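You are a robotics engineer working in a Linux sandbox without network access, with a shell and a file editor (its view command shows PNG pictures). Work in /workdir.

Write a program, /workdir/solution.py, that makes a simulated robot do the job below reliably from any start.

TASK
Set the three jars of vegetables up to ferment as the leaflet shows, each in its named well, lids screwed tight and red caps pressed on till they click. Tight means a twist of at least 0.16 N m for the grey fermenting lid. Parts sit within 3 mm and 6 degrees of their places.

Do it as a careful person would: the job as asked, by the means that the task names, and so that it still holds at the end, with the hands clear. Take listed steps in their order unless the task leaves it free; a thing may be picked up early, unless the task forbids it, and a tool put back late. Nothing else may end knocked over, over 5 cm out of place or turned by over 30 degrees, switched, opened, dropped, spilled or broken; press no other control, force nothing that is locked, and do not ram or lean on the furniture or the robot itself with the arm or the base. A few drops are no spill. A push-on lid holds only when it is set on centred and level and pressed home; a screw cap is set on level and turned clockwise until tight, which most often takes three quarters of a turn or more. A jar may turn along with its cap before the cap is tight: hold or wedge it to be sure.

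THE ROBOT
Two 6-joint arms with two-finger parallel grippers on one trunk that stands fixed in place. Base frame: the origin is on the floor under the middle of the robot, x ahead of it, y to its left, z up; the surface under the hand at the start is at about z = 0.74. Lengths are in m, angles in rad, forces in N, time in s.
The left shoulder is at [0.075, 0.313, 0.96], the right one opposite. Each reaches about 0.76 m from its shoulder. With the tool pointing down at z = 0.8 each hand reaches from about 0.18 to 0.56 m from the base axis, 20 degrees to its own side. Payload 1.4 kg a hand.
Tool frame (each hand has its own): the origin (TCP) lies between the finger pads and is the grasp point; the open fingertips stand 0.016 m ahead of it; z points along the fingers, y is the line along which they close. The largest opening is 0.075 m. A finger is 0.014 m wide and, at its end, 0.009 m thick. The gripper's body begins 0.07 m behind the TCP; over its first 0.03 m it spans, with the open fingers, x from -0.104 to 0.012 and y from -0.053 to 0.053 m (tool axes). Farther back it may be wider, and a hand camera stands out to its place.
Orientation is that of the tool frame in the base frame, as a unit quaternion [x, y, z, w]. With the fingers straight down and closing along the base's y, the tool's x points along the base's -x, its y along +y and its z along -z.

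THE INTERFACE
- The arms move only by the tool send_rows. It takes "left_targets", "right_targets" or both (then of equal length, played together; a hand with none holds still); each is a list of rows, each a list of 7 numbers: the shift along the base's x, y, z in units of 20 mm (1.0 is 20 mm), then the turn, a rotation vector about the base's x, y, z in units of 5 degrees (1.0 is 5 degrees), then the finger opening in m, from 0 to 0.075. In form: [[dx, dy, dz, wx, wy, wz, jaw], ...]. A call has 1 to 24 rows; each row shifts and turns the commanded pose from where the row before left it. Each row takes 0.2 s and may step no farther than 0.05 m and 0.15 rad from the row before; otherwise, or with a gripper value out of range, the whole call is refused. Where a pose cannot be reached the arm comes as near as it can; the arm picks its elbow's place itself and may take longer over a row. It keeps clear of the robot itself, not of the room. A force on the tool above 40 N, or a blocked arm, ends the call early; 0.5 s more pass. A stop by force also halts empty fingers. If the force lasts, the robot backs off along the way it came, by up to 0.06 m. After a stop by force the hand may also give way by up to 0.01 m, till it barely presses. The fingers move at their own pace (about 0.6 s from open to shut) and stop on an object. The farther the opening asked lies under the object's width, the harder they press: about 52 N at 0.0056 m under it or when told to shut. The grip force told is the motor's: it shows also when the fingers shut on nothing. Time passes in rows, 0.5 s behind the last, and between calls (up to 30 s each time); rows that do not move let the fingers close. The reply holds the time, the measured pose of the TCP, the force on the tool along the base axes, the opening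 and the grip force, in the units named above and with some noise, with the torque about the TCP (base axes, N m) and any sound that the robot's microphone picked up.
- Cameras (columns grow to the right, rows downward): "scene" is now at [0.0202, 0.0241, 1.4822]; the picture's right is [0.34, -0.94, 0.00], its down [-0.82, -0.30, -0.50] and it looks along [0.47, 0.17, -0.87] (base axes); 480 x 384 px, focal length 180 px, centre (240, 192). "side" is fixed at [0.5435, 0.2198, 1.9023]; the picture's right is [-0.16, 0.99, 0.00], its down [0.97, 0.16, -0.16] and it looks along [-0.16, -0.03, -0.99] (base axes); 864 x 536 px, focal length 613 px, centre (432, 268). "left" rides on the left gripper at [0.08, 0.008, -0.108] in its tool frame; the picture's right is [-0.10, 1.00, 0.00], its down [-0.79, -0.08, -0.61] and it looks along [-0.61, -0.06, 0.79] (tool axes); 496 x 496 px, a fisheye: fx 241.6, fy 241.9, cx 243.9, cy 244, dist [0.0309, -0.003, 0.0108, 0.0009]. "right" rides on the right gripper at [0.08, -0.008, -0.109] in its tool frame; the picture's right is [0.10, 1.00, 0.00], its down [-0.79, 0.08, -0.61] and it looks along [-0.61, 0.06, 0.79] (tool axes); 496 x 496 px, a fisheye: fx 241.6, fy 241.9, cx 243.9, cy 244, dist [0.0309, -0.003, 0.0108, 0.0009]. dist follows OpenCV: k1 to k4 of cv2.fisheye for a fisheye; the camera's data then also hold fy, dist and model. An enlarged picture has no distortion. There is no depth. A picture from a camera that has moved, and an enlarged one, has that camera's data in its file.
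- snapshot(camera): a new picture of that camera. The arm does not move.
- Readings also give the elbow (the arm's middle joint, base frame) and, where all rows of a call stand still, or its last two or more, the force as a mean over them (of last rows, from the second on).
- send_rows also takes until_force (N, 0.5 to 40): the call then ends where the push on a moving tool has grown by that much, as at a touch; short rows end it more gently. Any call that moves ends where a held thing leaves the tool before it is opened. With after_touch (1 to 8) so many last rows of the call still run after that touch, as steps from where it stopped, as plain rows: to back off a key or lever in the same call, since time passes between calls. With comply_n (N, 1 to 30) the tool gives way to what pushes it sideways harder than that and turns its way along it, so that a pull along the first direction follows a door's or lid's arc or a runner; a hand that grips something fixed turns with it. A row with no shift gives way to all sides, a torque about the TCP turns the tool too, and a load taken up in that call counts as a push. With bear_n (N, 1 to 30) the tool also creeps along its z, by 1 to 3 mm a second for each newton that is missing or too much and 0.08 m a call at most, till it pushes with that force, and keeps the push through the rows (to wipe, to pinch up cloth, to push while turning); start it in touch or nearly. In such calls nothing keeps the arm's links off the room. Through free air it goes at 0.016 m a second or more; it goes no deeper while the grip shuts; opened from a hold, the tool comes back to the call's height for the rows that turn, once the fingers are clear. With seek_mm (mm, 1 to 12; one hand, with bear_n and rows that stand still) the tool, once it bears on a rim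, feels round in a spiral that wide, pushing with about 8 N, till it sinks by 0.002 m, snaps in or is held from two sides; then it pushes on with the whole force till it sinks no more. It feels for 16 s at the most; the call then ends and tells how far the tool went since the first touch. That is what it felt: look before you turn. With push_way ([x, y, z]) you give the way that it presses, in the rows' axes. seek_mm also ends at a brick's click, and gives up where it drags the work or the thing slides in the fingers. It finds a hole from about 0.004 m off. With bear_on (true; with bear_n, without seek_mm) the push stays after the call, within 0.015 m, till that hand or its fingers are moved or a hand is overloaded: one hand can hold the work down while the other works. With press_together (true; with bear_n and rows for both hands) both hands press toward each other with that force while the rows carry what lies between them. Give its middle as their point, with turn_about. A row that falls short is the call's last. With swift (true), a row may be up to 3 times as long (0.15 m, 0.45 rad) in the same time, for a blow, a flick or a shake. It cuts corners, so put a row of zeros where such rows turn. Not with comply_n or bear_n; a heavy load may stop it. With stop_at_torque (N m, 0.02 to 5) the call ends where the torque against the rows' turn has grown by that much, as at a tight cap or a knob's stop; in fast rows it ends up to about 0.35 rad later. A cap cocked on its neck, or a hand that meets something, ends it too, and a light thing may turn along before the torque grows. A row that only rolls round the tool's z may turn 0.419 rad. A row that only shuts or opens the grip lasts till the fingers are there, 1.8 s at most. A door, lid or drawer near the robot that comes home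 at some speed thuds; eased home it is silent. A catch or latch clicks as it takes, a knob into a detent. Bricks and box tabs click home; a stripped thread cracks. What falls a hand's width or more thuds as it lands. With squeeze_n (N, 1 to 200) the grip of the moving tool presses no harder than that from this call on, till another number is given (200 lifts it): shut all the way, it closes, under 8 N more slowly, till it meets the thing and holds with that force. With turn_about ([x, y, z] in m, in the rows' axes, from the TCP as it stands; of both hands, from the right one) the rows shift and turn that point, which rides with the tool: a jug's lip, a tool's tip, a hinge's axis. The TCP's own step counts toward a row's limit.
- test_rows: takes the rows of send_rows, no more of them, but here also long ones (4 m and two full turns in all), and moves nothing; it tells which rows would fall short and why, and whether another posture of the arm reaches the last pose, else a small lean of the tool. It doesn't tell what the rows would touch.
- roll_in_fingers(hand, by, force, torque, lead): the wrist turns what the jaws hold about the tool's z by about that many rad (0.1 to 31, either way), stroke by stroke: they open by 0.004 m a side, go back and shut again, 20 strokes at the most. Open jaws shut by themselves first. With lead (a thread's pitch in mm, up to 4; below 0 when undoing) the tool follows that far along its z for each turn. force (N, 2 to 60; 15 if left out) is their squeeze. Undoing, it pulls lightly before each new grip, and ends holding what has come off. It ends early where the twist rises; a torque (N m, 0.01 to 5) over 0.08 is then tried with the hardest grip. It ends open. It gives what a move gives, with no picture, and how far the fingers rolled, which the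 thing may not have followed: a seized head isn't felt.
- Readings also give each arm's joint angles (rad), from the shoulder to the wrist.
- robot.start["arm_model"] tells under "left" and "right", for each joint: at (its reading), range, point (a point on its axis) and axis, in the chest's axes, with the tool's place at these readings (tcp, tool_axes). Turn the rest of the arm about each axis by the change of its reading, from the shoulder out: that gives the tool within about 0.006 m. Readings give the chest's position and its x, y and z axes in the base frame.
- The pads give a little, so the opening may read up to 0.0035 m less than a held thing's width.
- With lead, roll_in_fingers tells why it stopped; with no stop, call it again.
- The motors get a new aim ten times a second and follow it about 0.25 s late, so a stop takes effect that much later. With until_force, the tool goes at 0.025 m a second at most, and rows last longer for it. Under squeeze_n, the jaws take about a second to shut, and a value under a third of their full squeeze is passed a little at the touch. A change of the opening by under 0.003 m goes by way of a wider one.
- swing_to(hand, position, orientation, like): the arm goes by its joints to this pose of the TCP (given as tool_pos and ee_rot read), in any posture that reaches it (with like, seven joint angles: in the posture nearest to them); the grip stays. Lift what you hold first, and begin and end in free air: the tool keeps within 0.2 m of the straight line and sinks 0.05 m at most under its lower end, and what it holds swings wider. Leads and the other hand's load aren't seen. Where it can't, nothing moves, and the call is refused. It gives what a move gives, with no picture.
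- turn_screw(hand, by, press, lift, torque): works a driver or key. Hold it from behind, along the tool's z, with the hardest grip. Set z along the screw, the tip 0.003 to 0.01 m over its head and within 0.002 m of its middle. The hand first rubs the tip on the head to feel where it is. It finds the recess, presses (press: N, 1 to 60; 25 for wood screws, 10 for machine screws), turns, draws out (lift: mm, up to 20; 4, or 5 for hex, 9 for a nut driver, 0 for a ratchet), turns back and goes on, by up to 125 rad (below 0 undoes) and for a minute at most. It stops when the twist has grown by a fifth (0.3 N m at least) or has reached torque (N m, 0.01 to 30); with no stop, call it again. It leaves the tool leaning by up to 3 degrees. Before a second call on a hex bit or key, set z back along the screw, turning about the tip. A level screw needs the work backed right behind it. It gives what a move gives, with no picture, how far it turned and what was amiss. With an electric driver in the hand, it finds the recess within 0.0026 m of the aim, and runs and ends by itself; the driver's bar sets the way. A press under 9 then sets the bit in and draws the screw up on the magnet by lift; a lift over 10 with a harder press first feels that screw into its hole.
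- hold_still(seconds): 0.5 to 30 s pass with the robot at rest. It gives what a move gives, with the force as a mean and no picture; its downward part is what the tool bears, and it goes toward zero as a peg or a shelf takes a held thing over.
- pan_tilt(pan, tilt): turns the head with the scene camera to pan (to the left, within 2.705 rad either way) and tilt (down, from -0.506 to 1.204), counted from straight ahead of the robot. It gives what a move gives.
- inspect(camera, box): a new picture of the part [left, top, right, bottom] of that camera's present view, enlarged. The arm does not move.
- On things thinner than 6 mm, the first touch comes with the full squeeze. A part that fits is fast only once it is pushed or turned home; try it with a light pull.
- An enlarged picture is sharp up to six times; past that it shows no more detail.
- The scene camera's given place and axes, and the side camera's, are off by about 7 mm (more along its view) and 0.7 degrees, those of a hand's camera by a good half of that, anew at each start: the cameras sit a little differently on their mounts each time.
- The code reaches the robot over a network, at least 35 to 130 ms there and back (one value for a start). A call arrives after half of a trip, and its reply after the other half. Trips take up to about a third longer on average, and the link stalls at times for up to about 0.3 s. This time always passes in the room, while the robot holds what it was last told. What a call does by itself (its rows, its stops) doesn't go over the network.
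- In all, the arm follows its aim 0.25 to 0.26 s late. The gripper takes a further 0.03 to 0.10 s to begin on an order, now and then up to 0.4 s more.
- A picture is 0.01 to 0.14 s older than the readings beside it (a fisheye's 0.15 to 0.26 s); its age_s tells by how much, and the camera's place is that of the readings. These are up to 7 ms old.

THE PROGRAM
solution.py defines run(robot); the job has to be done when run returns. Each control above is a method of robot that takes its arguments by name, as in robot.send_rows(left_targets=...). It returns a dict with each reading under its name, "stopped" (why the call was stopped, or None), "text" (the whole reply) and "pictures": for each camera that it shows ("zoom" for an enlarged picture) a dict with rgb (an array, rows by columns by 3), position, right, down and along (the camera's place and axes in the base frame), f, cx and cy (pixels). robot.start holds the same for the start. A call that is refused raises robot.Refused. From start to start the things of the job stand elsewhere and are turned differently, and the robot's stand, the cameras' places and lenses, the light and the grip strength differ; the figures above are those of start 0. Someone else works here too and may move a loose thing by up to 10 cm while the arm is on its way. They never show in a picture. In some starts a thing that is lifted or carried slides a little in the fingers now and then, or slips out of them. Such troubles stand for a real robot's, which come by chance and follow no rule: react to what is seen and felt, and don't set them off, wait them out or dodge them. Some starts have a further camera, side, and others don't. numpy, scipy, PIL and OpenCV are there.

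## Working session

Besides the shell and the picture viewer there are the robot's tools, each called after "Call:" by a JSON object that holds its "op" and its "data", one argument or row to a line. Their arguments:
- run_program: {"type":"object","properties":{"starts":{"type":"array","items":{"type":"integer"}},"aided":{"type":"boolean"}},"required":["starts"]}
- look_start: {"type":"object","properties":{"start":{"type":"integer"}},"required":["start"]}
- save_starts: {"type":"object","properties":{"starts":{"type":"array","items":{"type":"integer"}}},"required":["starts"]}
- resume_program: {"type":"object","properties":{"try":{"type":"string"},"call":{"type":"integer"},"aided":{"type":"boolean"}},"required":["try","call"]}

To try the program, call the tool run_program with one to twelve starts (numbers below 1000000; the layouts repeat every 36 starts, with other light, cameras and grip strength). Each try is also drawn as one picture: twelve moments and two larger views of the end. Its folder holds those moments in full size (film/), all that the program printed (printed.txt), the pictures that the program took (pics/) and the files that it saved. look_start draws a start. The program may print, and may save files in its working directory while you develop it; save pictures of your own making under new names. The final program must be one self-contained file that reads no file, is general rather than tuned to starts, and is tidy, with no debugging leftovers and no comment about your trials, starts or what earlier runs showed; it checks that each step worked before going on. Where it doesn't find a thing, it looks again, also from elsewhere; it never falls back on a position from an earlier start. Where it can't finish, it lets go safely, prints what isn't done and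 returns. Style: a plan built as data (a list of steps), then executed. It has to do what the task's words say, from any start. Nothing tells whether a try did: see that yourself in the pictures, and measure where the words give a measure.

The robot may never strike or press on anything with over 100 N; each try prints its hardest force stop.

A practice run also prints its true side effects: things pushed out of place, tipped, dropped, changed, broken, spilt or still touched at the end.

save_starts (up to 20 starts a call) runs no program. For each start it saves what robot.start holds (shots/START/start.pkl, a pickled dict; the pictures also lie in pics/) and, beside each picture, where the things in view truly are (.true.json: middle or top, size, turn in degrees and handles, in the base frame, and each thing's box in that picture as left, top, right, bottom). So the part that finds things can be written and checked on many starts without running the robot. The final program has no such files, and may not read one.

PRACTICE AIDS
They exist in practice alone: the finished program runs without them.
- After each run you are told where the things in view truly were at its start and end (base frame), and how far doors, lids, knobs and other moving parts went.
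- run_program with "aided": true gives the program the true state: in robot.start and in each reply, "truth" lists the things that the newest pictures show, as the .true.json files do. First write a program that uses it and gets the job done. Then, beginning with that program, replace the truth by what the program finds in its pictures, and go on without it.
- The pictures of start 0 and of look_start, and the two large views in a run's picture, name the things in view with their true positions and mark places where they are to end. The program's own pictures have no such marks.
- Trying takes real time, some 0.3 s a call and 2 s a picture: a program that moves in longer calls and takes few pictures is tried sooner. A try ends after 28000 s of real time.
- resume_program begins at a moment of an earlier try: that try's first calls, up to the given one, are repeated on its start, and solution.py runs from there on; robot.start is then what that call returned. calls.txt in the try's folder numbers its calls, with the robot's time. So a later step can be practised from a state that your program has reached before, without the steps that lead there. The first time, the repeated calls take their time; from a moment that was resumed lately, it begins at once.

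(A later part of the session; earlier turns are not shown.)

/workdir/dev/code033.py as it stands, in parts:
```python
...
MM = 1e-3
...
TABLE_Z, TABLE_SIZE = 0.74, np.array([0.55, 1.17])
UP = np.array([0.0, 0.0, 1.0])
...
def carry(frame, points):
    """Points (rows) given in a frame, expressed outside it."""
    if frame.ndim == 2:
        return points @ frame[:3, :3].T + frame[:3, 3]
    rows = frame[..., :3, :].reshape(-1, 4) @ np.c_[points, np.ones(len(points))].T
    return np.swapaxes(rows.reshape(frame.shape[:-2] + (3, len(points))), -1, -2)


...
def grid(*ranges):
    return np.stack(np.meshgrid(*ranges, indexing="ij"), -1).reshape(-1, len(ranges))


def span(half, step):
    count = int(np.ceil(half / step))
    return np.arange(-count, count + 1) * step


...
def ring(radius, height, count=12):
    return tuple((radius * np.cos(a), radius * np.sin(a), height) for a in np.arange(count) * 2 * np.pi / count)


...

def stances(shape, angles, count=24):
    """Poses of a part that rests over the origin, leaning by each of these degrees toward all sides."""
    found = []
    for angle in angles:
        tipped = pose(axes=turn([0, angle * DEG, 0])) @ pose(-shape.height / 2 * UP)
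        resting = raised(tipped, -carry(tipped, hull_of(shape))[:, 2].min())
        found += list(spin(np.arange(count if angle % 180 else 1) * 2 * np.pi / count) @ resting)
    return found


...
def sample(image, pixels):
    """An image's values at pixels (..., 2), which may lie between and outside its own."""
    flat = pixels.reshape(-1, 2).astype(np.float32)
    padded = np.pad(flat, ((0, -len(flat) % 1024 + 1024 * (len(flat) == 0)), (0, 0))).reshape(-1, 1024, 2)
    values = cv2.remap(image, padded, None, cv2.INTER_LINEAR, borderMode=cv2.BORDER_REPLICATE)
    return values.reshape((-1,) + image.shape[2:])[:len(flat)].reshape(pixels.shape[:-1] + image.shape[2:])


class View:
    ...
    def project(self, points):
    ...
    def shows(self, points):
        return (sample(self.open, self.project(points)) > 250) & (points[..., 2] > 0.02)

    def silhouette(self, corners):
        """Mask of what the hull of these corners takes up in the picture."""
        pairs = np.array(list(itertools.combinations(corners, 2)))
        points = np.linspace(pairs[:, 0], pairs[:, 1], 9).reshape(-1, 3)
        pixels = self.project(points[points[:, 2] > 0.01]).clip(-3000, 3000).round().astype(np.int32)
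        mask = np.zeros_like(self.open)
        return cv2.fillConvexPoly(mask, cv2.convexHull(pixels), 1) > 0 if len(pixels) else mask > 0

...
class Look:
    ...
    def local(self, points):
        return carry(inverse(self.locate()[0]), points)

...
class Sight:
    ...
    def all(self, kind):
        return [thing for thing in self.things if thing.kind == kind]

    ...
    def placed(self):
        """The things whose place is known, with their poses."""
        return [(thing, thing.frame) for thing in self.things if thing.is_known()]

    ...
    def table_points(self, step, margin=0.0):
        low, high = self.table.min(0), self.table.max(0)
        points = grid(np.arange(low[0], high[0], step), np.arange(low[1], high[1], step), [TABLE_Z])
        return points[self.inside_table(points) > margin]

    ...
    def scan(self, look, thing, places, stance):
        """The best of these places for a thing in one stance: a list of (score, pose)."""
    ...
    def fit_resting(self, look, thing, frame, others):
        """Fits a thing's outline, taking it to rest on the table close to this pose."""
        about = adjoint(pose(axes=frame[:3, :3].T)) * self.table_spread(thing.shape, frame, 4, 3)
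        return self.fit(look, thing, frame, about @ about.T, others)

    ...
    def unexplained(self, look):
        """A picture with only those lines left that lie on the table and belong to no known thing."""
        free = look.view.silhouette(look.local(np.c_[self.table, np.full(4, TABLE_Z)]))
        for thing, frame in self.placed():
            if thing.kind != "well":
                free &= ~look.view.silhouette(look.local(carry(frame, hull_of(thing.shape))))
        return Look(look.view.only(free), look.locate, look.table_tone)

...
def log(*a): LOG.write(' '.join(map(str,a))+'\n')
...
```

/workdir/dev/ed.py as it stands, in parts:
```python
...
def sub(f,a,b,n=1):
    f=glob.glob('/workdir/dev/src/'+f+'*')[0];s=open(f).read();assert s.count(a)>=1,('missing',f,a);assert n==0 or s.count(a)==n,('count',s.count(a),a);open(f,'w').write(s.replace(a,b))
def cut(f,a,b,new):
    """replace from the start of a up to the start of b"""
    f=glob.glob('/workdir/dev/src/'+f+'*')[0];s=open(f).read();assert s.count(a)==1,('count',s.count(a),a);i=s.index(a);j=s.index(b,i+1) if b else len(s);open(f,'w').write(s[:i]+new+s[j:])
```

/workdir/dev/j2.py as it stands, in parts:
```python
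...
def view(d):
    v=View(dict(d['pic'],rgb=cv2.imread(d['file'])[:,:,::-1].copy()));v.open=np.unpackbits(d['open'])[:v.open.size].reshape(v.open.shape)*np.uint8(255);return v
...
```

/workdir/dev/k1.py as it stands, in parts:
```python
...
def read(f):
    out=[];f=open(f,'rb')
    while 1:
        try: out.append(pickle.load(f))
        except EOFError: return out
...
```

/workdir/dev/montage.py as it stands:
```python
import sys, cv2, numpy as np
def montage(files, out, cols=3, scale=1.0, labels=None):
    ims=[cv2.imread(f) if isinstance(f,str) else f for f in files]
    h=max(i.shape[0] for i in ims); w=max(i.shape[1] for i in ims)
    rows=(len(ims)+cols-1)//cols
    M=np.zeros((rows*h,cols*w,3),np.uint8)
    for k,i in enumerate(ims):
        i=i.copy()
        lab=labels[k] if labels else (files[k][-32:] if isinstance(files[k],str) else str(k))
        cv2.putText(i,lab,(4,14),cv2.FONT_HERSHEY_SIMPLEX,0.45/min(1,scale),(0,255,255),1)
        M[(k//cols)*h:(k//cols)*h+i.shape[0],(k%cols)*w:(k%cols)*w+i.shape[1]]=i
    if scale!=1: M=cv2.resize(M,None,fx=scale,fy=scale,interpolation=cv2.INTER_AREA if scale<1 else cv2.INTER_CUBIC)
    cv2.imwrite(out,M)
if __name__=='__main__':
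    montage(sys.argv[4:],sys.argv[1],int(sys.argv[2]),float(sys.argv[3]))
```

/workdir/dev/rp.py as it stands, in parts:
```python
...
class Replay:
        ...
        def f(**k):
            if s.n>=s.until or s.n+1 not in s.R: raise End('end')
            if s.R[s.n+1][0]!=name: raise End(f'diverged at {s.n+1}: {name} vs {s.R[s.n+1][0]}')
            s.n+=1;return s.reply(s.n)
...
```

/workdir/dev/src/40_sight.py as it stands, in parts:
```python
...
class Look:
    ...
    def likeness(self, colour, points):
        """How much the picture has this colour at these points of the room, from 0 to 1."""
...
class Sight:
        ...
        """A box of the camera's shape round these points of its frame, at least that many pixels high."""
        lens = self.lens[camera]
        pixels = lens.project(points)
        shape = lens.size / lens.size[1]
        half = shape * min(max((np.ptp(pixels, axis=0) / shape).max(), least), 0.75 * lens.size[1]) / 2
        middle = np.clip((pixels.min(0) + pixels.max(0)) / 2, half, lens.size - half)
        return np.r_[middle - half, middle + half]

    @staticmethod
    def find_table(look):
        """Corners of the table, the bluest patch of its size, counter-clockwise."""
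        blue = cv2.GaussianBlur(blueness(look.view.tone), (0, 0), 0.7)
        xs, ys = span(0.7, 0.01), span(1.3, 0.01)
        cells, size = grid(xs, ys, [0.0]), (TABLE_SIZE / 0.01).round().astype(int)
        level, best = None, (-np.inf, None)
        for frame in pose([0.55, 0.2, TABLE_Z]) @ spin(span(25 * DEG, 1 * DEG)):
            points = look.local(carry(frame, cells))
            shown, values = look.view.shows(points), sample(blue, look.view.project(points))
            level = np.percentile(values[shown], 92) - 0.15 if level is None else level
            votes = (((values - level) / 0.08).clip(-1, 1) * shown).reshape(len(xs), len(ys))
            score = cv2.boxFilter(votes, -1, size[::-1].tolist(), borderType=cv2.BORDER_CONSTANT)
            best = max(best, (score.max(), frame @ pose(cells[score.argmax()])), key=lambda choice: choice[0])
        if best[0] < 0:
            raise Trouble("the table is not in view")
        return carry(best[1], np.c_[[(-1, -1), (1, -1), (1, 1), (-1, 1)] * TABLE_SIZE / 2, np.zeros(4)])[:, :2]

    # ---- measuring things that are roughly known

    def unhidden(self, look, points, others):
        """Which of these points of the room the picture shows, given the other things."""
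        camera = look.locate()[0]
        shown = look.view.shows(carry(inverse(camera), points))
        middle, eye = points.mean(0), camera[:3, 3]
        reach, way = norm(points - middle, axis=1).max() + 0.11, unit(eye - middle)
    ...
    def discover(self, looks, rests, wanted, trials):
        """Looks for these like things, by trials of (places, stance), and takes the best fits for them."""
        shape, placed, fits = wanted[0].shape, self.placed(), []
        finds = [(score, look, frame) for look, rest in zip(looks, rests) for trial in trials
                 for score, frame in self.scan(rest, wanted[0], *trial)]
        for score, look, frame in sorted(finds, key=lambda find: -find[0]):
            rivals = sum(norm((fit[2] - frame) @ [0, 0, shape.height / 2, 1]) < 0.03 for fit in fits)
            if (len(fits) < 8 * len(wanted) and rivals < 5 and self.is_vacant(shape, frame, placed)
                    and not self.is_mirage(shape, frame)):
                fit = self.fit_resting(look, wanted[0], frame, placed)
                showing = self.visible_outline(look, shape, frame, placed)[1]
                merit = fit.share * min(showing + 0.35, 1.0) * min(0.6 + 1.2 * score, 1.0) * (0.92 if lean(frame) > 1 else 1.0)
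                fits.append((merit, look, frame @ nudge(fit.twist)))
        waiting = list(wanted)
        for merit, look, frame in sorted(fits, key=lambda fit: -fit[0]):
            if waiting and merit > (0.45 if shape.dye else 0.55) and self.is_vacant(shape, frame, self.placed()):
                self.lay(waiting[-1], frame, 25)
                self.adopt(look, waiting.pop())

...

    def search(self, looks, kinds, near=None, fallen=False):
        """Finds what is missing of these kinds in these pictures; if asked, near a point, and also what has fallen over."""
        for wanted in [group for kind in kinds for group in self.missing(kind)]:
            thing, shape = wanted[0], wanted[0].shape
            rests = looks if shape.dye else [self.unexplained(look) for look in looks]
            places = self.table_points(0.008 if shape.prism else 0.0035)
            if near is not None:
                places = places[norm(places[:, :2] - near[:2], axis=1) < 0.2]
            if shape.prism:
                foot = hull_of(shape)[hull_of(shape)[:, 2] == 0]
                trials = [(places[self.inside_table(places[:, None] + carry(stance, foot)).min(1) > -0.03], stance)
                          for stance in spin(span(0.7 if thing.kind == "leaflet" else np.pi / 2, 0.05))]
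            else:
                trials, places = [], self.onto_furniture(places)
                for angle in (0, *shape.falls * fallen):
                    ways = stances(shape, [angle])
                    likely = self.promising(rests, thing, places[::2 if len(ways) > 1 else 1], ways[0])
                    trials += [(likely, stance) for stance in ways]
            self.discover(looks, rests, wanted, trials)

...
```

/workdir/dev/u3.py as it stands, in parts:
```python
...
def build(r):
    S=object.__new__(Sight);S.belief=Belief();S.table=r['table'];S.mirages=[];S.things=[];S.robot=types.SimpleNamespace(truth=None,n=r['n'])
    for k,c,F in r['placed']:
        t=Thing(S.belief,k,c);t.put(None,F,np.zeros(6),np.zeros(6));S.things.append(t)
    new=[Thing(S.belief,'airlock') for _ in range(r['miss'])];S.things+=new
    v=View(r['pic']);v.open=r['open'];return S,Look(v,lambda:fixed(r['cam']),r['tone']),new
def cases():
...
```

```bash
cd /workdir/dev; cat > u4.py <<'E'
from u3 import *
import rp;rp.LOG=open(os.devnull,'w')
ims=[];lab=[]
for run,r,T in cases():
    S,look,new=build(r)
    for t in T:
        if look.view.shows(look.local(t+.025*np.array(ring(1,0,4)))).all() and norm((t-r['near'])[:2])<.19:
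            pl=t*[1,1,0]+grid(span(.02,.002),span(.02,.002),[TABLE_Z])
            finds=sorted((f for st in stances(new[0].shape,[90],48) for f in S.scan(look,new[0],pl,st)[:1]),key=lambda f:-f[0])[:5]
            fits=[S.fit_resting(look,new[0],f[1],S.placed()) for f in finds]
            p=look.view.project(look.local(t));d=norm(look.local(t));h=int(.06*look.view.focal[0]/d)
            print(run,r['n'],'d %.0f px/mm %.2f'%(d*1e3,look.view.focal[0]/look.local(t)[2]/1e3),'scores',['%.2f'%f[0] for f in finds],'shares',['%.2f'%f.share for f in fits])
            im=cv2.getRectSubPix(np.ascontiguousarray(r['pic']['rgb'][:,:,::-1]),(2*h,2*h),tuple(map(float,p)));f=f'/tmp/c{len(ims)}.png';cv2.imwrite(f,cv2.resize(im,(190,190),interpolation=cv2.INTER_CUBIC));ims.append(f);lab.append(f"{run[9:]}:{r['n']}")
montage(ims,'m.png',8,1,lab)
E
python u4.py
```

```text
028_start12 155 d 331 px/mm 1.04 scores ['0.44', '0.34', '0.32', '0.30', '0.30'] shares ['0.73', '0.69', '0.60', '0.73', '0.57']
028_start16 301 d 284 px/mm 1.64 scores ['0.46', '0.34', '0.33', '0.33', '0.30'] shares ['0.66', '0.27', '0.67', '0.56', '0.28']
028_start2 125 d 287 px/mm 1.98 scores ['0.38', '0.35', '0.34', '0.32', '0.31'] shares ['0.67', '0.68', '0.67', '0.66', '0.54']
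028_start5 17 d 368 px/mm 1.37 scores ['0.51', '0.48', '0.44', '0.44', '0.34'] shares ['0.70', '0.71', '0.63', '0.63', '0.67']
028_start8 268 d 292 px/mm 1.99 scores ['0.51', '0.41', '0.38', '0.33', '0.30'] shares ['0.62', '0.51', '0.60', '0.62', '0.26']
029_start5 17 d 368 px/mm 1.37 scores ['0.51', '0.47', '0.44', '0.43', '0.36'] shares ['0.70', '0.74', '0.65', '0.65', '0.70']
031_start22 53 d 406 px/mm 0.68 scores ['0.32', '0.29', '0.29', '0.28', '0.28'] shares ['0.26', '0.29', '0.33', '0.27', '0.43']
031_start22 60 d 271 px/mm 1.40 scores ['0.55', '0.46', '0.42', '0.39', '0.39'] shares ['0.73', '0.72', '0.74', '0.58', '0.58']
031_start22 60 d 349 px/mm 1.03 scores ['0.43', '0.40', '0.36', '0.34', '0.33'] shares ['0.64', '0.64', '0.52', '0.50', '0.61']
032_start22 54 d 407 px/mm 0.67 scores ['0.31', '0.30', '0.29', '0.28', '0.27'] shares ['0.28', '0.29', '0.30', '0.49', '0.31']
032_start22 61 d 268 px/mm 1.42 scores ['0.55', '0.47', '0.41', '0.38', '0.38'] shares ['0.72', '0.71', '0.72', '0.60', '0.31']
032_start22 61 d 346 px/mm 1.03 scores ['0.43', '0.39', '0.38', '0.34', '0.32'] shares ['0.63', '0.63', '0.54', '0.59', '0.53']
032_start22 144 d 325 px/mm 1.14 scores ['0.40', '0.40', '0.36', '0.34', '0.31'] shares ['0.43', '0.54', '0.38', '0.37', '0.54']
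032_start22 145 d 325 px/mm 2.26 scores ['0.69', '0.69', '0.53', '0.51', '0.51'] shares ['0.62', '0.61', '0.58', '0.54', '0.54']
033_start22 54 d 406 px/mm 0.67 scores ['0.31', '0.28', '0.28', '0.28', '0.26'] shares ['0.28', '0.30', '0.31', '0.31', '0.24']
033_start22 61 d 269 px/mm 1.40 scores ['0.54', '0.47', '0.41', '0.40', '0.39'] shares ['0.71', '0.71', '0.72', '0.62', '0.61']
033_start22 61 d 347 px/mm 1.03 scores ['0.43', '0.39', '0.36', '0.34', '0.32'] shares ['0.63', '0.63', '0.53', '0.62', '0.54']
033_start45 100 d 398 px/mm 0.55 scores ['0.45', '0.45', '0.44', '0.41', '0.33'] shares ['0.68', '0.68', '0.58', '0.60', '0.62']
033_start45 101 d 398 px/mm 1.64 scores ['0.59', '0.59', '0.55', '0.54', '0.36'] shares ['0.67', '0.76', '0.66', '0.76', '0.30']
033_start51 350 d 293 px/mm 1.45 scores ['0.48', '0.37', '0.31', '0.31', '0.23'] shares ['0.66', '0.65', '0.65', '0.56', '0.64']
033_start51 352 d 293 px/mm 1.68 scores ['0.52', '0.39', '0.33', '0.32', '0.24'] shares ['0.62', '0.61', '0.54', '0.62', '0.47']
033_start51 532 d 266 px/mm 1.96 scores ['0.57', '0.43', '0.35', '0.33', '0.30'] shares ['0.71', '0.58', '0.72', '0.72', '0.58']
033_start51 534 d 266 px/mm 1.69 scores ['0.52', '0.42', '0.32', '0.30', '0.30'] shares ['0.71', '0.58', '0.72', '0.72', '0.57']
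033_start51 540 d 348 px/mm 1.07 scores ['0.50', '0.39', '0.36', '0.30', '0.29'] shares ['0.56', '0.43', '0.56', '0.56', '0.44']
033_start58 56 d 266 px/mm 0.90 scores ['0.44', '0.39', '0.37', '0.36', '0.34'] shares ['0.64', '0.48', '0.48', '0.65', '0.64']
033_start58 57 d 343 px/mm 1.03 scores ['0.44', '0.39', '0.37', '0.36', '0.33'] shares ['0.58', '0.59', '0.47', '0.52', '0.57']
033_start58 58 d 343 px/mm 2.05 scores ['0.75', '0.66', '0.58', '0.55', '0.53'] shares ['0.69', '0.70', '0.56', '0.57', '0.69']
033_start9 88 d 375 px/mm 0.89 scores ['0.45', '0.45', '0.40', '0.38', '0.36'] shares ['0.56', '0.61', '0.51', '0.50', '0.50']
033_start9 89 d 375 px/mm 1.86 scores ['0.73', '0.65', '0.60', '0.60', '0.55'] shares ['0.66', '0.68', '0.57', '0.57', '0.65']
```

View /workdir/dev/m.png

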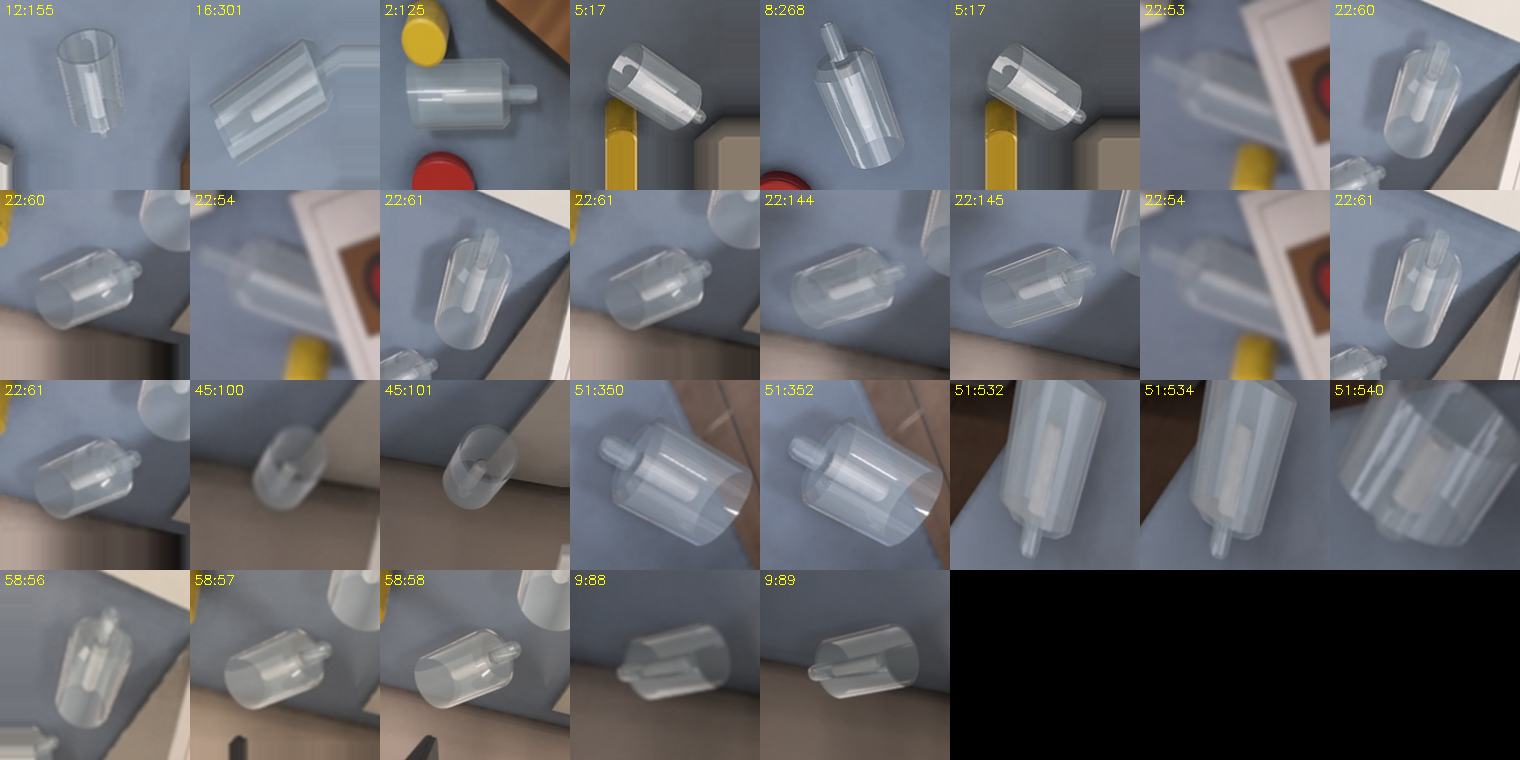

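```bash
cd /workdir/dev; cp -r src src_033; cat ed.py; python - <<'E'
from ed import *
sub('40','''        free = look.view.silhouette(look.local(np.c_[self.table, np.full(4, TABLE_Z)]))
''','''        corners = np.c_[self.table, np.full(4, TABLE_Z)]
        free = look.view.silhouette(look.local((corners[:, None] + np.array([(0, 0, 0), *ring(0.02, 0.035, 4)])).reshape(-1, 3)))
''')
sub('40','A picture with only those lines left that lie on the table and belong to no known thing.','A picture with only those lines left that may lie over the table and belong to no known thing.')
E
python u3.py
```

```text
import glob
def sub(f,a,b,n=1):
    f=glob.glob('/workdir/dev/src/'+f+'*')[0];s=open(f).read();assert s.count(a)>=1,('missing',f,a);assert n==0 or s.count(a)==n,('count',s.count(a),a);open(f,'w').write(s.replace(a,b))
def cut(f,a,b,new):
    """replace from the start of a up to the start of b"""
    f=glob.glob('/workdir/dev/src/'+f+'*')[0];s=open(f).read();assert s.count(a)==1,('count',s.count(a),a);i=s.index(a);j=s.index(b,i+1) if b else len(s);open(f,'w').write(s[:i]+new+s[j:])
028_start5 218 vis 0 ok 0 dist [] bad [('[265.0 -70.9 757.3]', 89)]
031_start22 53 vis 1 ok 0 dist [405] bad []
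032_start22 54 vis 1 ok 0 dist [406] bad []
032_start22 144 vis 1 ok 0 dist [325] bad []
033_start22 54 vis 1 ok 0 dist [405] bad []
033_start51 350 vis 1 ok 0 dist [292] bad []
033_start51 532 vis 1 ok 0 dist [265] bad []
033_start51 540 vis 1 ok 0 dist [347] bad []
033_start58 57 vis 1 ok 0 dist [343] bad []
033_start9 88 vis 1 ok 0 dist [375] bad []
hit 20 of 29 false 1 pictures 196 1.1 s each
```

```bash
cd /workdir/dev; cat > u5.py <<'E'
from u3 import *
import rp;rp.LOG=open(os.devnull,'w')
for run,r,T in cases():
    S,look,new=build(r)
    for t in T:
        if look.view.shows(look.local(t+.025*np.array(ring(1,0,4)))).all() and norm((t-r['near'])[:2])<.19:
            rest=S.unexplained(look);pl=S.table_points(.0035);pl=pl[norm(pl[:,:2]-r['near'][:2],axis=1)<.2]+.017*UP;loc=look.local(pl);sh=look.view.shows(loc);o=[]
            for b,pw in((7,1),(10,1),(7,3),(10,3),(10,6)):
                blur=b*MM*look.view.focal[0]/np.median(loc[:,2].clip(.1))
                e=sample(cv2.GaussianBlur(norm(rest.view.lines,axis=2)**pw,(0,0),blur),look.view.project(loc))*sh
                v=e[norm(pl-t,axis=1)<.006].min();o.append('%.2f/%d'%(v,(e>v).sum()))
            print(run,r['n'],o)
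E
python u5.py
```

```text
028_start12 155 ['0.75/41', '0.68/48', '0.58/41', '0.49/44', '0.39/46']
028_start16 301 ['0.82/29', '0.79/11', '0.68/47', '0.64/11', '0.54/12']
028_start2 125 ['0.61/96', '0.63/72', '0.43/73', '0.44/67', '0.34/63']
028_start5 17 ['0.70/91', '0.67/50', '0.55/88', '0.51/54', '0.43/49']
028_start8 268 ['0.72/76', '0.72/46', '0.56/80', '0.57/48', '0.48/48']
029_start5 17 ['0.71/82', '0.67/49', '0.56/84', '0.51/55', '0.43/51']
031_start22 53 ['0.75/64', '0.64/99', '0.62/36', '0.52/44', '0.44/25']
031_start22 60 ['0.81/251', '0.76/293', '0.66/164', '0.60/267', '0.48/237']
031_start22 60 ['0.82/144', '0.77/262', '0.67/99', '0.61/219', '0.50/167']
032_start22 54 ['0.74/78', '0.64/106', '0.61/40', '0.52/49', '0.43/32']
032_start22 61 ['0.81/231', '0.76/297', '0.66/175', '0.60/255', '0.48/222']
032_start22 61 ['0.82/189', '0.76/291', '0.66/157', '0.60/241', '0.49/181']
032_start22 144 ['0.76/650', '0.74/588', '0.59/466', '0.57/392', '0.45/301']
032_start22 145 ['0.62/306', '0.60/234', '0.41/143', '0.40/93', '0.29/25']
033_start22 54 ['0.73/82', '0.61/129', '0.61/37', '0.49/62', '0.41/35']
033_start22 61 ['0.80/306', '0.76/317', '0.65/215', '0.60/275', '0.49/237']
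033_start22 61 ['0.82/182', '0.77/271', '0.67/166', '0.61/239', '0.50/197']
033_start45 100 ['0.74/277', '0.63/341', '0.62/204', '0.51/258', '0.41/192']
033_start45 101 ['0.67/91', '0.58/142', '0.48/39', '0.40/49', '0.30/40']
033_start51 350 ['0.85/22', '0.82/17', '0.70/22', '0.66/17', '0.54/16']
033_start51 352 ['0.81/23', '0.79/19', '0.65/22', '0.61/16', '0.48/16']
033_start51 532 ['0.55/192', '0.55/104', '0.31/295', '0.31/162', '0.19/232']
033_start51 534 ['0.55/157', '0.56/99', '0.30/260', '0.32/142', '0.20/188']
033_start51 540 ['0.55/204', '0.64/137', '0.30/246', '0.42/163', '0.30/169']
033_start58 56 ['0.84/192', '0.83/65', '0.69/222', '0.68/69', '0.56/52']
033_start58 57 ['0.81/187', '0.76/268', '0.66/129', '0.59/239', '0.48/153']
033_start58 58 ['0.66/123', '0.64/82', '0.49/123', '0.47/80', '0.37/80']
033_start9 88 ['0.80/66', '0.73/67', '0.63/61', '0.55/59', '0.44/57']
033_start9 89 ['0.66/78', '0.63/24', '0.50/69', '0.46/24', '0.38/29']
```

```bash
cd /workdir/dev; python - <<'E'
from ed import *
cut('40','''    @staticmethod
    def promising''','''    def search(''','''    @staticmethod
    def promising(looks, thing, places, stance):
        """The places, best first, over which a picture shows the thing's colour or, for a clear one, edges unaccounted for."""
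        shape = thing.shape
        height = carry(stance, np.mean(shape.dye, 0) * MM if shape.dye else 0.65 * shape.height * UP)[2]
        points, promise = places + height * UP, np.zeros(len(places))
        for look in looks:
            local = look.local(points)
            if shape.dye:
                aside = shape.bodies[0][0] * 0.7 * MM * np.array(ring(1, 0, 3))
                likely = look.likeness(thing.colour, points[:, None] + aside).mean(1)
            else:
                blur = 7 * MM * look.view.focal[0] / np.median(local[:, 2].clip(0.1))
                likely = sample(cv2.GaussianBlur(norm(look.view.lines, axis=2), (0, 0), blur), look.view.project(local))
            promise = np.maximum(promise, likely * look.view.shows(local))
        return places[np.argsort(-promise)[:(promise > 0.16).sum()]]

''')
sub('40','''                    likely = self.promising(rests, thing, places[::2 if len(ways) > 1 else 1], ways[0])
                    trials += [(likely, stance) for stance in ways]
''','''                    likely = self.promising(rests, thing, places[::2 if len(ways) > 1 and shape.dye else 1], ways[0])
                    trials += [(likely[:None if len(ways) == 1 or shape.dye else 900], stance) for stance in ways]
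''')
sub('10','def stances(shape, angles, count=24):','def stances(shape, angles, count=32):')
E
python u3.py;  sed -i 's/(0.92 if lean(frame) > 1 else 1.0)/(0.92 if lean(frame) > 1 else 1.0)/; s/merit > (0.45 if shape.dye else 0.55)/merit > (0.45 if shape.dye or lean(frame) > 1 else 0.55)/' src/40_sight.py; python u3.py
```

```text
028_start5 216 vis 0 ok 0 dist [] bad [('[265.0 -70.9 757.3]', 89)]
028_start5 217 vis 0 ok 0 dist [] bad [('[265.0 -70.9 757.3]', 89)]
028_start5 218 vis 0 ok 0 dist [] bad [('[265.0 -70.9 757.3]', 89)]
031_start22 53 vis 1 ok 0 dist [405] bad []
032_start22 54 vis 1 ok 0 dist [406] bad []
032_start22 144 vis 1 ok 0 dist [325] bad []
033_start22 54 vis 1 ok 0 dist [405] bad []
033_start51 540 vis 1 ok 0 dist [347] bad []
033_start58 57 vis 1 ok 0 dist [343] bad []
033_start9 88 vis 1 ok 0 dist [375] bad []
hit 22 of 29 false 3 pictures 196 0.8 s each
028_start5 216 vis 0 ok 0 dist [] bad [('[265.0 -70.9 757.3]', 89)]
028_start5 217 vis 0 ok 0 dist [] bad [('[265.0 -70.9 757.3]', 89)]
028_start5 218 vis 0 ok 0 dist [] bad [('[265.0 -70.9 757.3]', 89)]
031_start22 53 vis 1 ok 0 dist [405] bad []
032_start22 54 vis 1 ok 0 dist [406] bad []
033_start22 54 vis 1 ok 0 dist [405] bad []
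hit 26 of 29 false 3 pictures 196 1.0 s each
```

```bash
cd /workdir/dev; awk '/STEP jar for the carrot/{f=1} /STEP weight for the kraut/{f=0} f' /workdir/runs/033_start58/log.txt | grep -v "^  look [0-9]* \(lea\|sta\|rac\)" | cut -c1-190 | head -90
```

```text
STEP jar for the carrot  try 0 call 152 cpu 64 wall 339
PICK jar left at[504.8 583.9 792.3] cost 0.12 tilt 25 short 0.0 place False
  drv 154 l n26 at[497.4 585.3 880.2] miss[-2.2 3.2 0.8] F[0.7 -0.2 0.5] Tz -0.02 w 72.6  
  look 155 wei:0.99 wei:0.88 jar:0.80 
  look 156 jar:0.86[-0.9 -0.7 1.1]  jar-true[-14.5 9.4 0.6] lean 0.1/0
  drv 157 l n2 at[500.6 580.4 879.6] miss[0.1 -0.9 0.4] F[0.4 0.0 1.0] Tz 0.00 w 72.6  
  drv 158 l n9 at[501.9 580.0 826.9] miss[1.4 -1.3 0.8] F[0.2 -0.6 0.7] Tz 0.03 w 72.6  
  look 159 jar:0.89[-1.6 0.4 -0.8]  jar-true[-14.5 9.4 0.6] lean 0.1/0
  drv 160 l n2 at[499.7 580.7 823.9] miss[-0.7 -0.7 -0.1] F[-1.3 -0.5 0.8] Tz 0.01 w 72.6  
  grip 161 (0.0,) -> 57.6 f 56.2 moved[0.4 0.5 -0.4]
  drv 162 l n5 at[500.8 579.4 848.1] miss[0.7 -1.8 -0.4] F[-2.9 -1.2 -2.7] Tz 0.01 w 50.3  
  drv 164 l n24 at[361.7 280.5 875.3] miss[-0.1 -0.6 -0.2] F[2.1 0.5 -1.3] Tz -0.01 w 50.0  
  look 166 wel:0.65[0.1 -0.1 0.1] jar:MISS  jar*-true[-4.8 5.3 24.2] lean 0.5/0
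TROUBLE Trouble('the jar has turned in the fingers') at ['fit:2348', 'check_base:2033']
PRINT jar for the carrot: the jar has turned in the fingers
STEP jar for the carrot (recover) try 1 call 166 cpu 67 wall 364
  grip 167 (0.0,) -> 50.0 f 53.9 moved[0.2 -0.2 -0.5]
  LOSE jar [366.3 280.0 843.7]
  grip 168 (0.065,) -> 65.1 f 0.1 moved[0.3 0.1 0.2]
  drv 169 l n9 at[362.1 281.3 920.0] miss[0.5 0.2 0.0] F[-0.2 0.1 -1.0] Tz -0.01 w 65.1  
  drv 171 l n26 at[81.0 627.0 1014.3] miss[-0.6 0.8 -1.4] F[-0.5 -3.7 -1.3] Tz -0.01 w 65.1  
  look 179 cap:1.00 cap:0.97 cap:1.00 flo:1.00 air:0.66 air:0.88 
  SURVEY missing ['jar']
  drv 180 l n18 at[367.6 351.0 931.0] miss[-0.5 0.4 -2.2] F[2.6 0.1 0.0] Tz -0.00 w 74.8  
  FOUND jar [389.6 274.9 796.8] lean 90 [1.0 -0.3 -0.0] share 0.61 [-15.4 6.9 -2.2]
STEP jar for the carrot  try 1 call 185 cpu 73 wall 393
PICK jar left at[389.6 274.9 796.8] cost 2.38 tilt 75 short 0.0 place ('[351.2 -79.5 740.0]', '[0.0 0.0 1.0]')
  drv 186 l n21 at[413.1 267.0 864.5] miss[0.4 -0.3 2.4] F[-3.4 1.3 -1.2] Tz 0.01 w 74.8  
  look 188 jar:MISS  jar-true[-15.4 6.9 -2.2] lean 90.1/61
  RESTS 189 jar False now 86@90/0.41 | 98@90/0.42 6@0/0.27 true tilt 61
  LOSE jar [389.6 274.9 796.8]
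TROUBLE Trouble('the jar is not where it was') at ['fit:2335', 'fetch:2326', 'relocate:2109', 'pick:2080', 'reach_for:2069', 'check_loose:2016']
PRINT jar for the carrot: the jar is not where it was
STEP jar for the carrot (recover) try 2 call 189 cpu 77 wall 405
  drv 190 l n6 at[417.9 266.3 896.1] miss[2.4 -0.5 -1.1] F[-1.2 0.7 -1.0] Tz 0.02 w 74.8  
  drv 192 l n28 at[82.2 627.8 1016.1] miss[1.4 0.3 0.4] F[-0.9 -0.6 -0.7] Tz -0.03 w 74.8  
  look 200 cap:0.97 cap:0.97 cap:1.00 flo:1.00 air:0.66 air:0.89 
  SURVEY missing ['jar']
  drv 201 l n18 at[368.6 349.8 935.0] miss[0.6 -0.9 1.7] F[1.7 0.8 0.4] Tz 0.03 w 74.8  
  FOUND jar [364.7 256.2 796.9] lean 90 [0.2 1.0 -0.0] share 0.53 None
STEP jar for the carrot  try 2 call 206 cpu 84 wall 433
PICK jar left at[364.7 256.2 796.9] cost 1.46 tilt 40 short 0.0 place False
  drv 208 l n26 at[370.9 286.5 857.5] miss[0.9 0.8 -1.4] F[-0.9 -0.9 0.8] Tz -0.04 w 74.8  
  look 210 jar:none 
  RESTS 211 jar False now 110@90/0.41 | 64@0/0.35 109@90/0.40 true tilt None
  drv 212 l n7 at[376.8 277.7 834.9] miss[6.9 -8.6 28.7] F[2.1 7.5 17.9] Tz 0.09 w 74.9  
TROUBLE Hindered('the left arm did not get where it should') at ['fit:2335', 'fetch:2324', 'pick:2080', 'reach_for:2073', 'glide:1355', 'drive:1325']
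PRINT jar for the carrot: the left arm did not get where it should
STEP jar for the carrot (recover) try 3 call 212 cpu 87 wall 449
  drv 213 l n6 at[378.1 276.8 880.8] miss[1.3 -1.0 0.9] F[0.4 0.7 -2.1] Tz 0.04 w 74.8  
  drv 215 l n30 at[78.7 626.8 1014.9] miss[-1.3 -1.5 0.4] F[0.5 1.1 -0.2] Tz -0.02 w 74.8  
  look 223 cap:0.97[2.3 -1.7 -3.5] cap:0.97[1.7 -1.3 -2.6] cap:1.00 flo:1.00 air:0.68 air:0.89 
  SURVEY missing []
STEP jar for the carrot  try 3 call 223 cpu 90 wall 462
PICK jar left at[365.0 256.3 796.9] cost 2.59 tilt 55 short 0.0 place ('[336.2 535.5 740.0]', '[0.0 0.0 1.0]')
  drv 225 l n35 at[369.8 284.3 910.6] miss[-0.3 0.5 -0.2] F[0.3 -0.6 0.8] Tz -0.00 w 74.8  
  drv 227 l n5 at[369.7 284.6 860.1] miss[-0.4 0.8 -0.7] F[-1.0 -0.9 1.0] Tz 0.03 w 74.8  
  look 229 jar:MISS 
  RESTS 230 jar False now -19@90/0.22 | 75@90/0.37 true tilt None
  LOSE jar [365.1 256.5 796.9]
TROUBLE Trouble('the jar is not where it was') at ['fit:2335', 'fetch:2326', 'relocate:2109', 'pick:2080', 'reach_for:2069', 'check_loose:2016']
PRINT jar for the carrot: the jar is not where it was
STEP jar for the carrot (recover) try 4 call 230 cpu 95 wall 481
  drv 231 l n8 at[370.9 283.7 905.5] miss[1.1 -1.0 0.1] F[0.5 0.7 -1.9] Tz -0.05 w 74.8  
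  drv 233 l n35 at[79.7 628.2 1014.4] miss[1.5 0.1 -0.4] F[1.0 0.4 -0.8] Tz 0.00 w 74.8  
  look 241 cap:0.97[2.7 -2.2 -4.0] cap:1.00[2.1 -1.6 -3.1] cap:1.00 flo:1.00 air:0.64 air:0.88 
  SURVEY missing ['jar']
  drv 242 l n18 at[367.9 348.6 932.0] miss[-0.3 -2.1 -1.2] F[-1.3 -0.1 -0.3] Tz 0.04 w 74.8  
  drv 248 l n11 at[378.0 140.2 933.8] miss[0.4 -0.8 0.6] F[-0.2 0.3 0.5] Tz -0.02 w 74.8  
  drv 254 l n15 at[371.7 559.0 934.2] miss[-0.0 0.6 0.9] F[-2.7 -2.1 -1.7] Tz 0.05 w 74.8  
  look 255 wei:0.89 wei:0.74 wei:0.90 lid:0.84 
  drv 260 l n14 at[580.7 346.7 905.2] miss[0.3 0.2 1.5] F[0.7 0.5 0.9] Tz -0.01 w 74.8  
  look 261 lid:0.84 wei:0.77 
  drv 266 l n8 at[588.4 153.0 902.8] miss[0.1 -0.2 -1.0] F[1.5 -1.2 -0.4] Tz 0.05 w 74.8  
  look 267 flo:0.99[-2.7 0.7 -1.5] lid:0.91 air:0.54 
  drv 273 l n29 at[79.4 628.8 1015.8] miss[-0.9 1.4 0.5] F[1.0 2.5 0.6] Tz -0.02 w 74.8  
  drv 274 r n22 at[381.6 -137.3 932.4] miss[-0.1 1.9 -0.8] F[-0.1 -0.7 0.9] Tz 0.03 w 75.1  
  drv 280 r n22 at[90.3 -629.9 1026.6] miss[-4.0 0.0 1.3] F[0.3 -1.0 0.0] Tz -0.02 w 75.1  
  drv 282 l n27 at[589.1 543.2 906.7] miss[2.7 0.7 2.9] F[-5.1 -1.0 -1.3] Tz -0.04 w 74.8  
  look 283 wei:0.87 
  drv 289 l n27 at[78.4 625.7 1012.9] miss[-0.9 -1.0 -1.9] F[0.1 2.2 1.0] Tz -0.01 w 74.8  
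  drv 291 r n29 at[591.3 -139.1 903.2] miss[-1.5 4.6 -0.6] F[-4.1 -1.9 -0.8] Tz 0.06 w 75.1  
  look 292 flo:0.99 flo:0.99 air:0.64 air:0.69 
  drv 297 r n18 at[381.5 -344.8 933.2] miss[0.7 -1.5 -0.3] F[2.1 0.3 -0.5] Tz -0.01 w 75.1  
  look 298 cap:1.00[1.3 -3.1 -0.3] cap:1.00 flo:1.00 cap:1.00 lid:0.80 air:0.73 air:0.73 
  drv 303 r n14 at[593.0 -336.4 903.6] miss[0.5 1.1 -0.3] F[0.6 0.4 0.5] Tz -0.00 w 75.1  
  look 304 flo:1.00 air:0.71 air:0.59 
STEP jar for the carrot  try 4 call 308 cpu 119 wall 632
TROUBLE Trouble('no jar is to be seen') at ['fit:2335', 'fetch:2319']
PRINT jar for the carrot: no jar is to be seen
```

```bash
cd /workdir/dev; cat > u6.py <<'E'
import re,glob
import numpy as np
for f in sorted(glob.glob('/workdir/runs/0[23]*_start*/log.txt')):
    L=open(f).read().split('\n');held=None
    for i,l in enumerate(L):
        m=re.match(r'PICK (\w+)',l)
        if m: kind=m.group(1);held=None;off=None;looks=0
        m=re.match(r'  look \d+ .*?  (\w+)-true\[(.*?)\]',l)
        if m and held is None: off=np.array(m.group(2).split(),float)
        m=re.match(r'  grip \d+ \(0.0,\) -> ([\d.]+)',l)
        if m and held is None and 'kind' in dir(): held=float(m.group(1));looks=0;rep=False
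        elif l.startswith('  grip') or l.startswith('STEP'): held=None if l.startswith('STEP') else -1
        if held and held>0:
            m=re.match(r'  drv (\d+).* w ([\d.]+)',l)
            if m and abs(float(m.group(2))-held)>1.6 and not rep: print(f.split('/')[-2],kind,'call',m.group(1),'width',held,'->',m.group(2));rep=True
            if l.startswith('  look') and looks<2:
                looks+=1
                if looks==2:
                    m=re.search(kind[:3]+r':(MISS|none|[\d.]+\[(.*?)\])',l.split('  ',2)[1] if 0 else l)
                    t=re.search(r'\*-true\[(.*?)\] lean ([\d.]+)/(\d+)',l)
                    ms=re.findall(kind[:3]+r':[\d.]+\[(.*?)\]',L[i-1]+' '+l)
                    big=[x for x in ms if np.linalg.norm(np.array(x.split(),float))>4.5]
                    if (m and m.group(1) in('MISS',)) or t and (abs(float(t.group(1).split()[2]))>2.5 or int(t.group(3))>5 and int(t.group(3))<60) or (big and kind!='jar' and 0): print(f.split('/')[-2],kind,l[:170])
E
python u6.py
```

```text
021_start1 jar   look 54 wel:0.93[-0.3 0.2 0.3] jar:0.66[-1.0 0.3 1.0]  jar*-true[-7.9 -9.9 3.0] lean 0.1/0
021_start12 jar   look 60 wel:0.92[-0.6 0.3 0.1] jar:0.66[-0.8 0.5 1.2]  jar*-true[-5.2 -6.7 2.6] lean 0.4/1
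023_start15 jar   look 74 jar:0.69[-0.5 -0.2 0.1]  jar*-true[-2.5 -2.6 2.6] lean 1.7/2
023_start15 airlock   look 412 air:MISS  air*-true[-2.6 -4.8 -7.1] lean 0.3/1
026_start10 jar call 52 width 57.6 -> 0.0
026_start10 lid call 561 width 57.5 -> 0.0
026_start10 airlock   look 795 lid:0.92[1.4 2.8 1.9] air:0.76[-0.3 1.3 -0.6]  lid-true[-6.9 5.4 2.6] lean 0.3/0 air*-true[-6.9 5.2 2.8] lean 1.0/3
028_start1 weight call 133 width 38.8 -> 34.3
028_start1 float call 347 width 19.9 -> 41.0
028_start16 weight call 141 width 39.0 -> 33.4
028_start8 weight call 139 width 38.4 -> 33.3
029_start1 lid call 122 width 58.1 -> 75.0
029_start2 cap call 299 width 39.3 -> 60.7
029_start2 cap   look 300 cap:0.74[-0.4 5.0 -2.8] cap:none cap:none air:none  cap*-true[-7.3 -9.8 3.1] lean 90.7/91 air-true[-8.0 -9.5 0.0] lean 0.1/0
029_start5 lid call 118 width 58.2 -> 75.0
029_start8 lid call 111 width 57.6 -> 75.0
030_start186 float call 467 width 19.3 -> 0.3
030_start79 jar call 25 width 57.5 -> 0.0
031_start18 jar call 26 width 57.4 -> 50.7
031_start18 cap call 590 width 39.8 -> 0.1
031_start22 airlock call 405 width 32.3 -> 53.4
032_start22 airlock call 530 width 31.9 -> 53.8
033_start22 airlock call 440 width 32.2 -> 53.5
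033_start51 airlock call 334 width 32.4 -> 0.0
033_start55 jar call 57 width 56.7 -> 0.0
033_start58 jar call 162 width 57.6 -> 50.3
033_start58 jar   look 166 wel:0.65[0.1 -0.1 0.1] jar:MISS  jar*-true[-4.8 5.3 24.2] lean 0.5/0
033_start58 jar   look 341 jar:MISS  jar*-true[-8.7 9.3 -5.8] lean 4.4/16
033_start58 airlock call 626 width 32.4 -> 53.3
```

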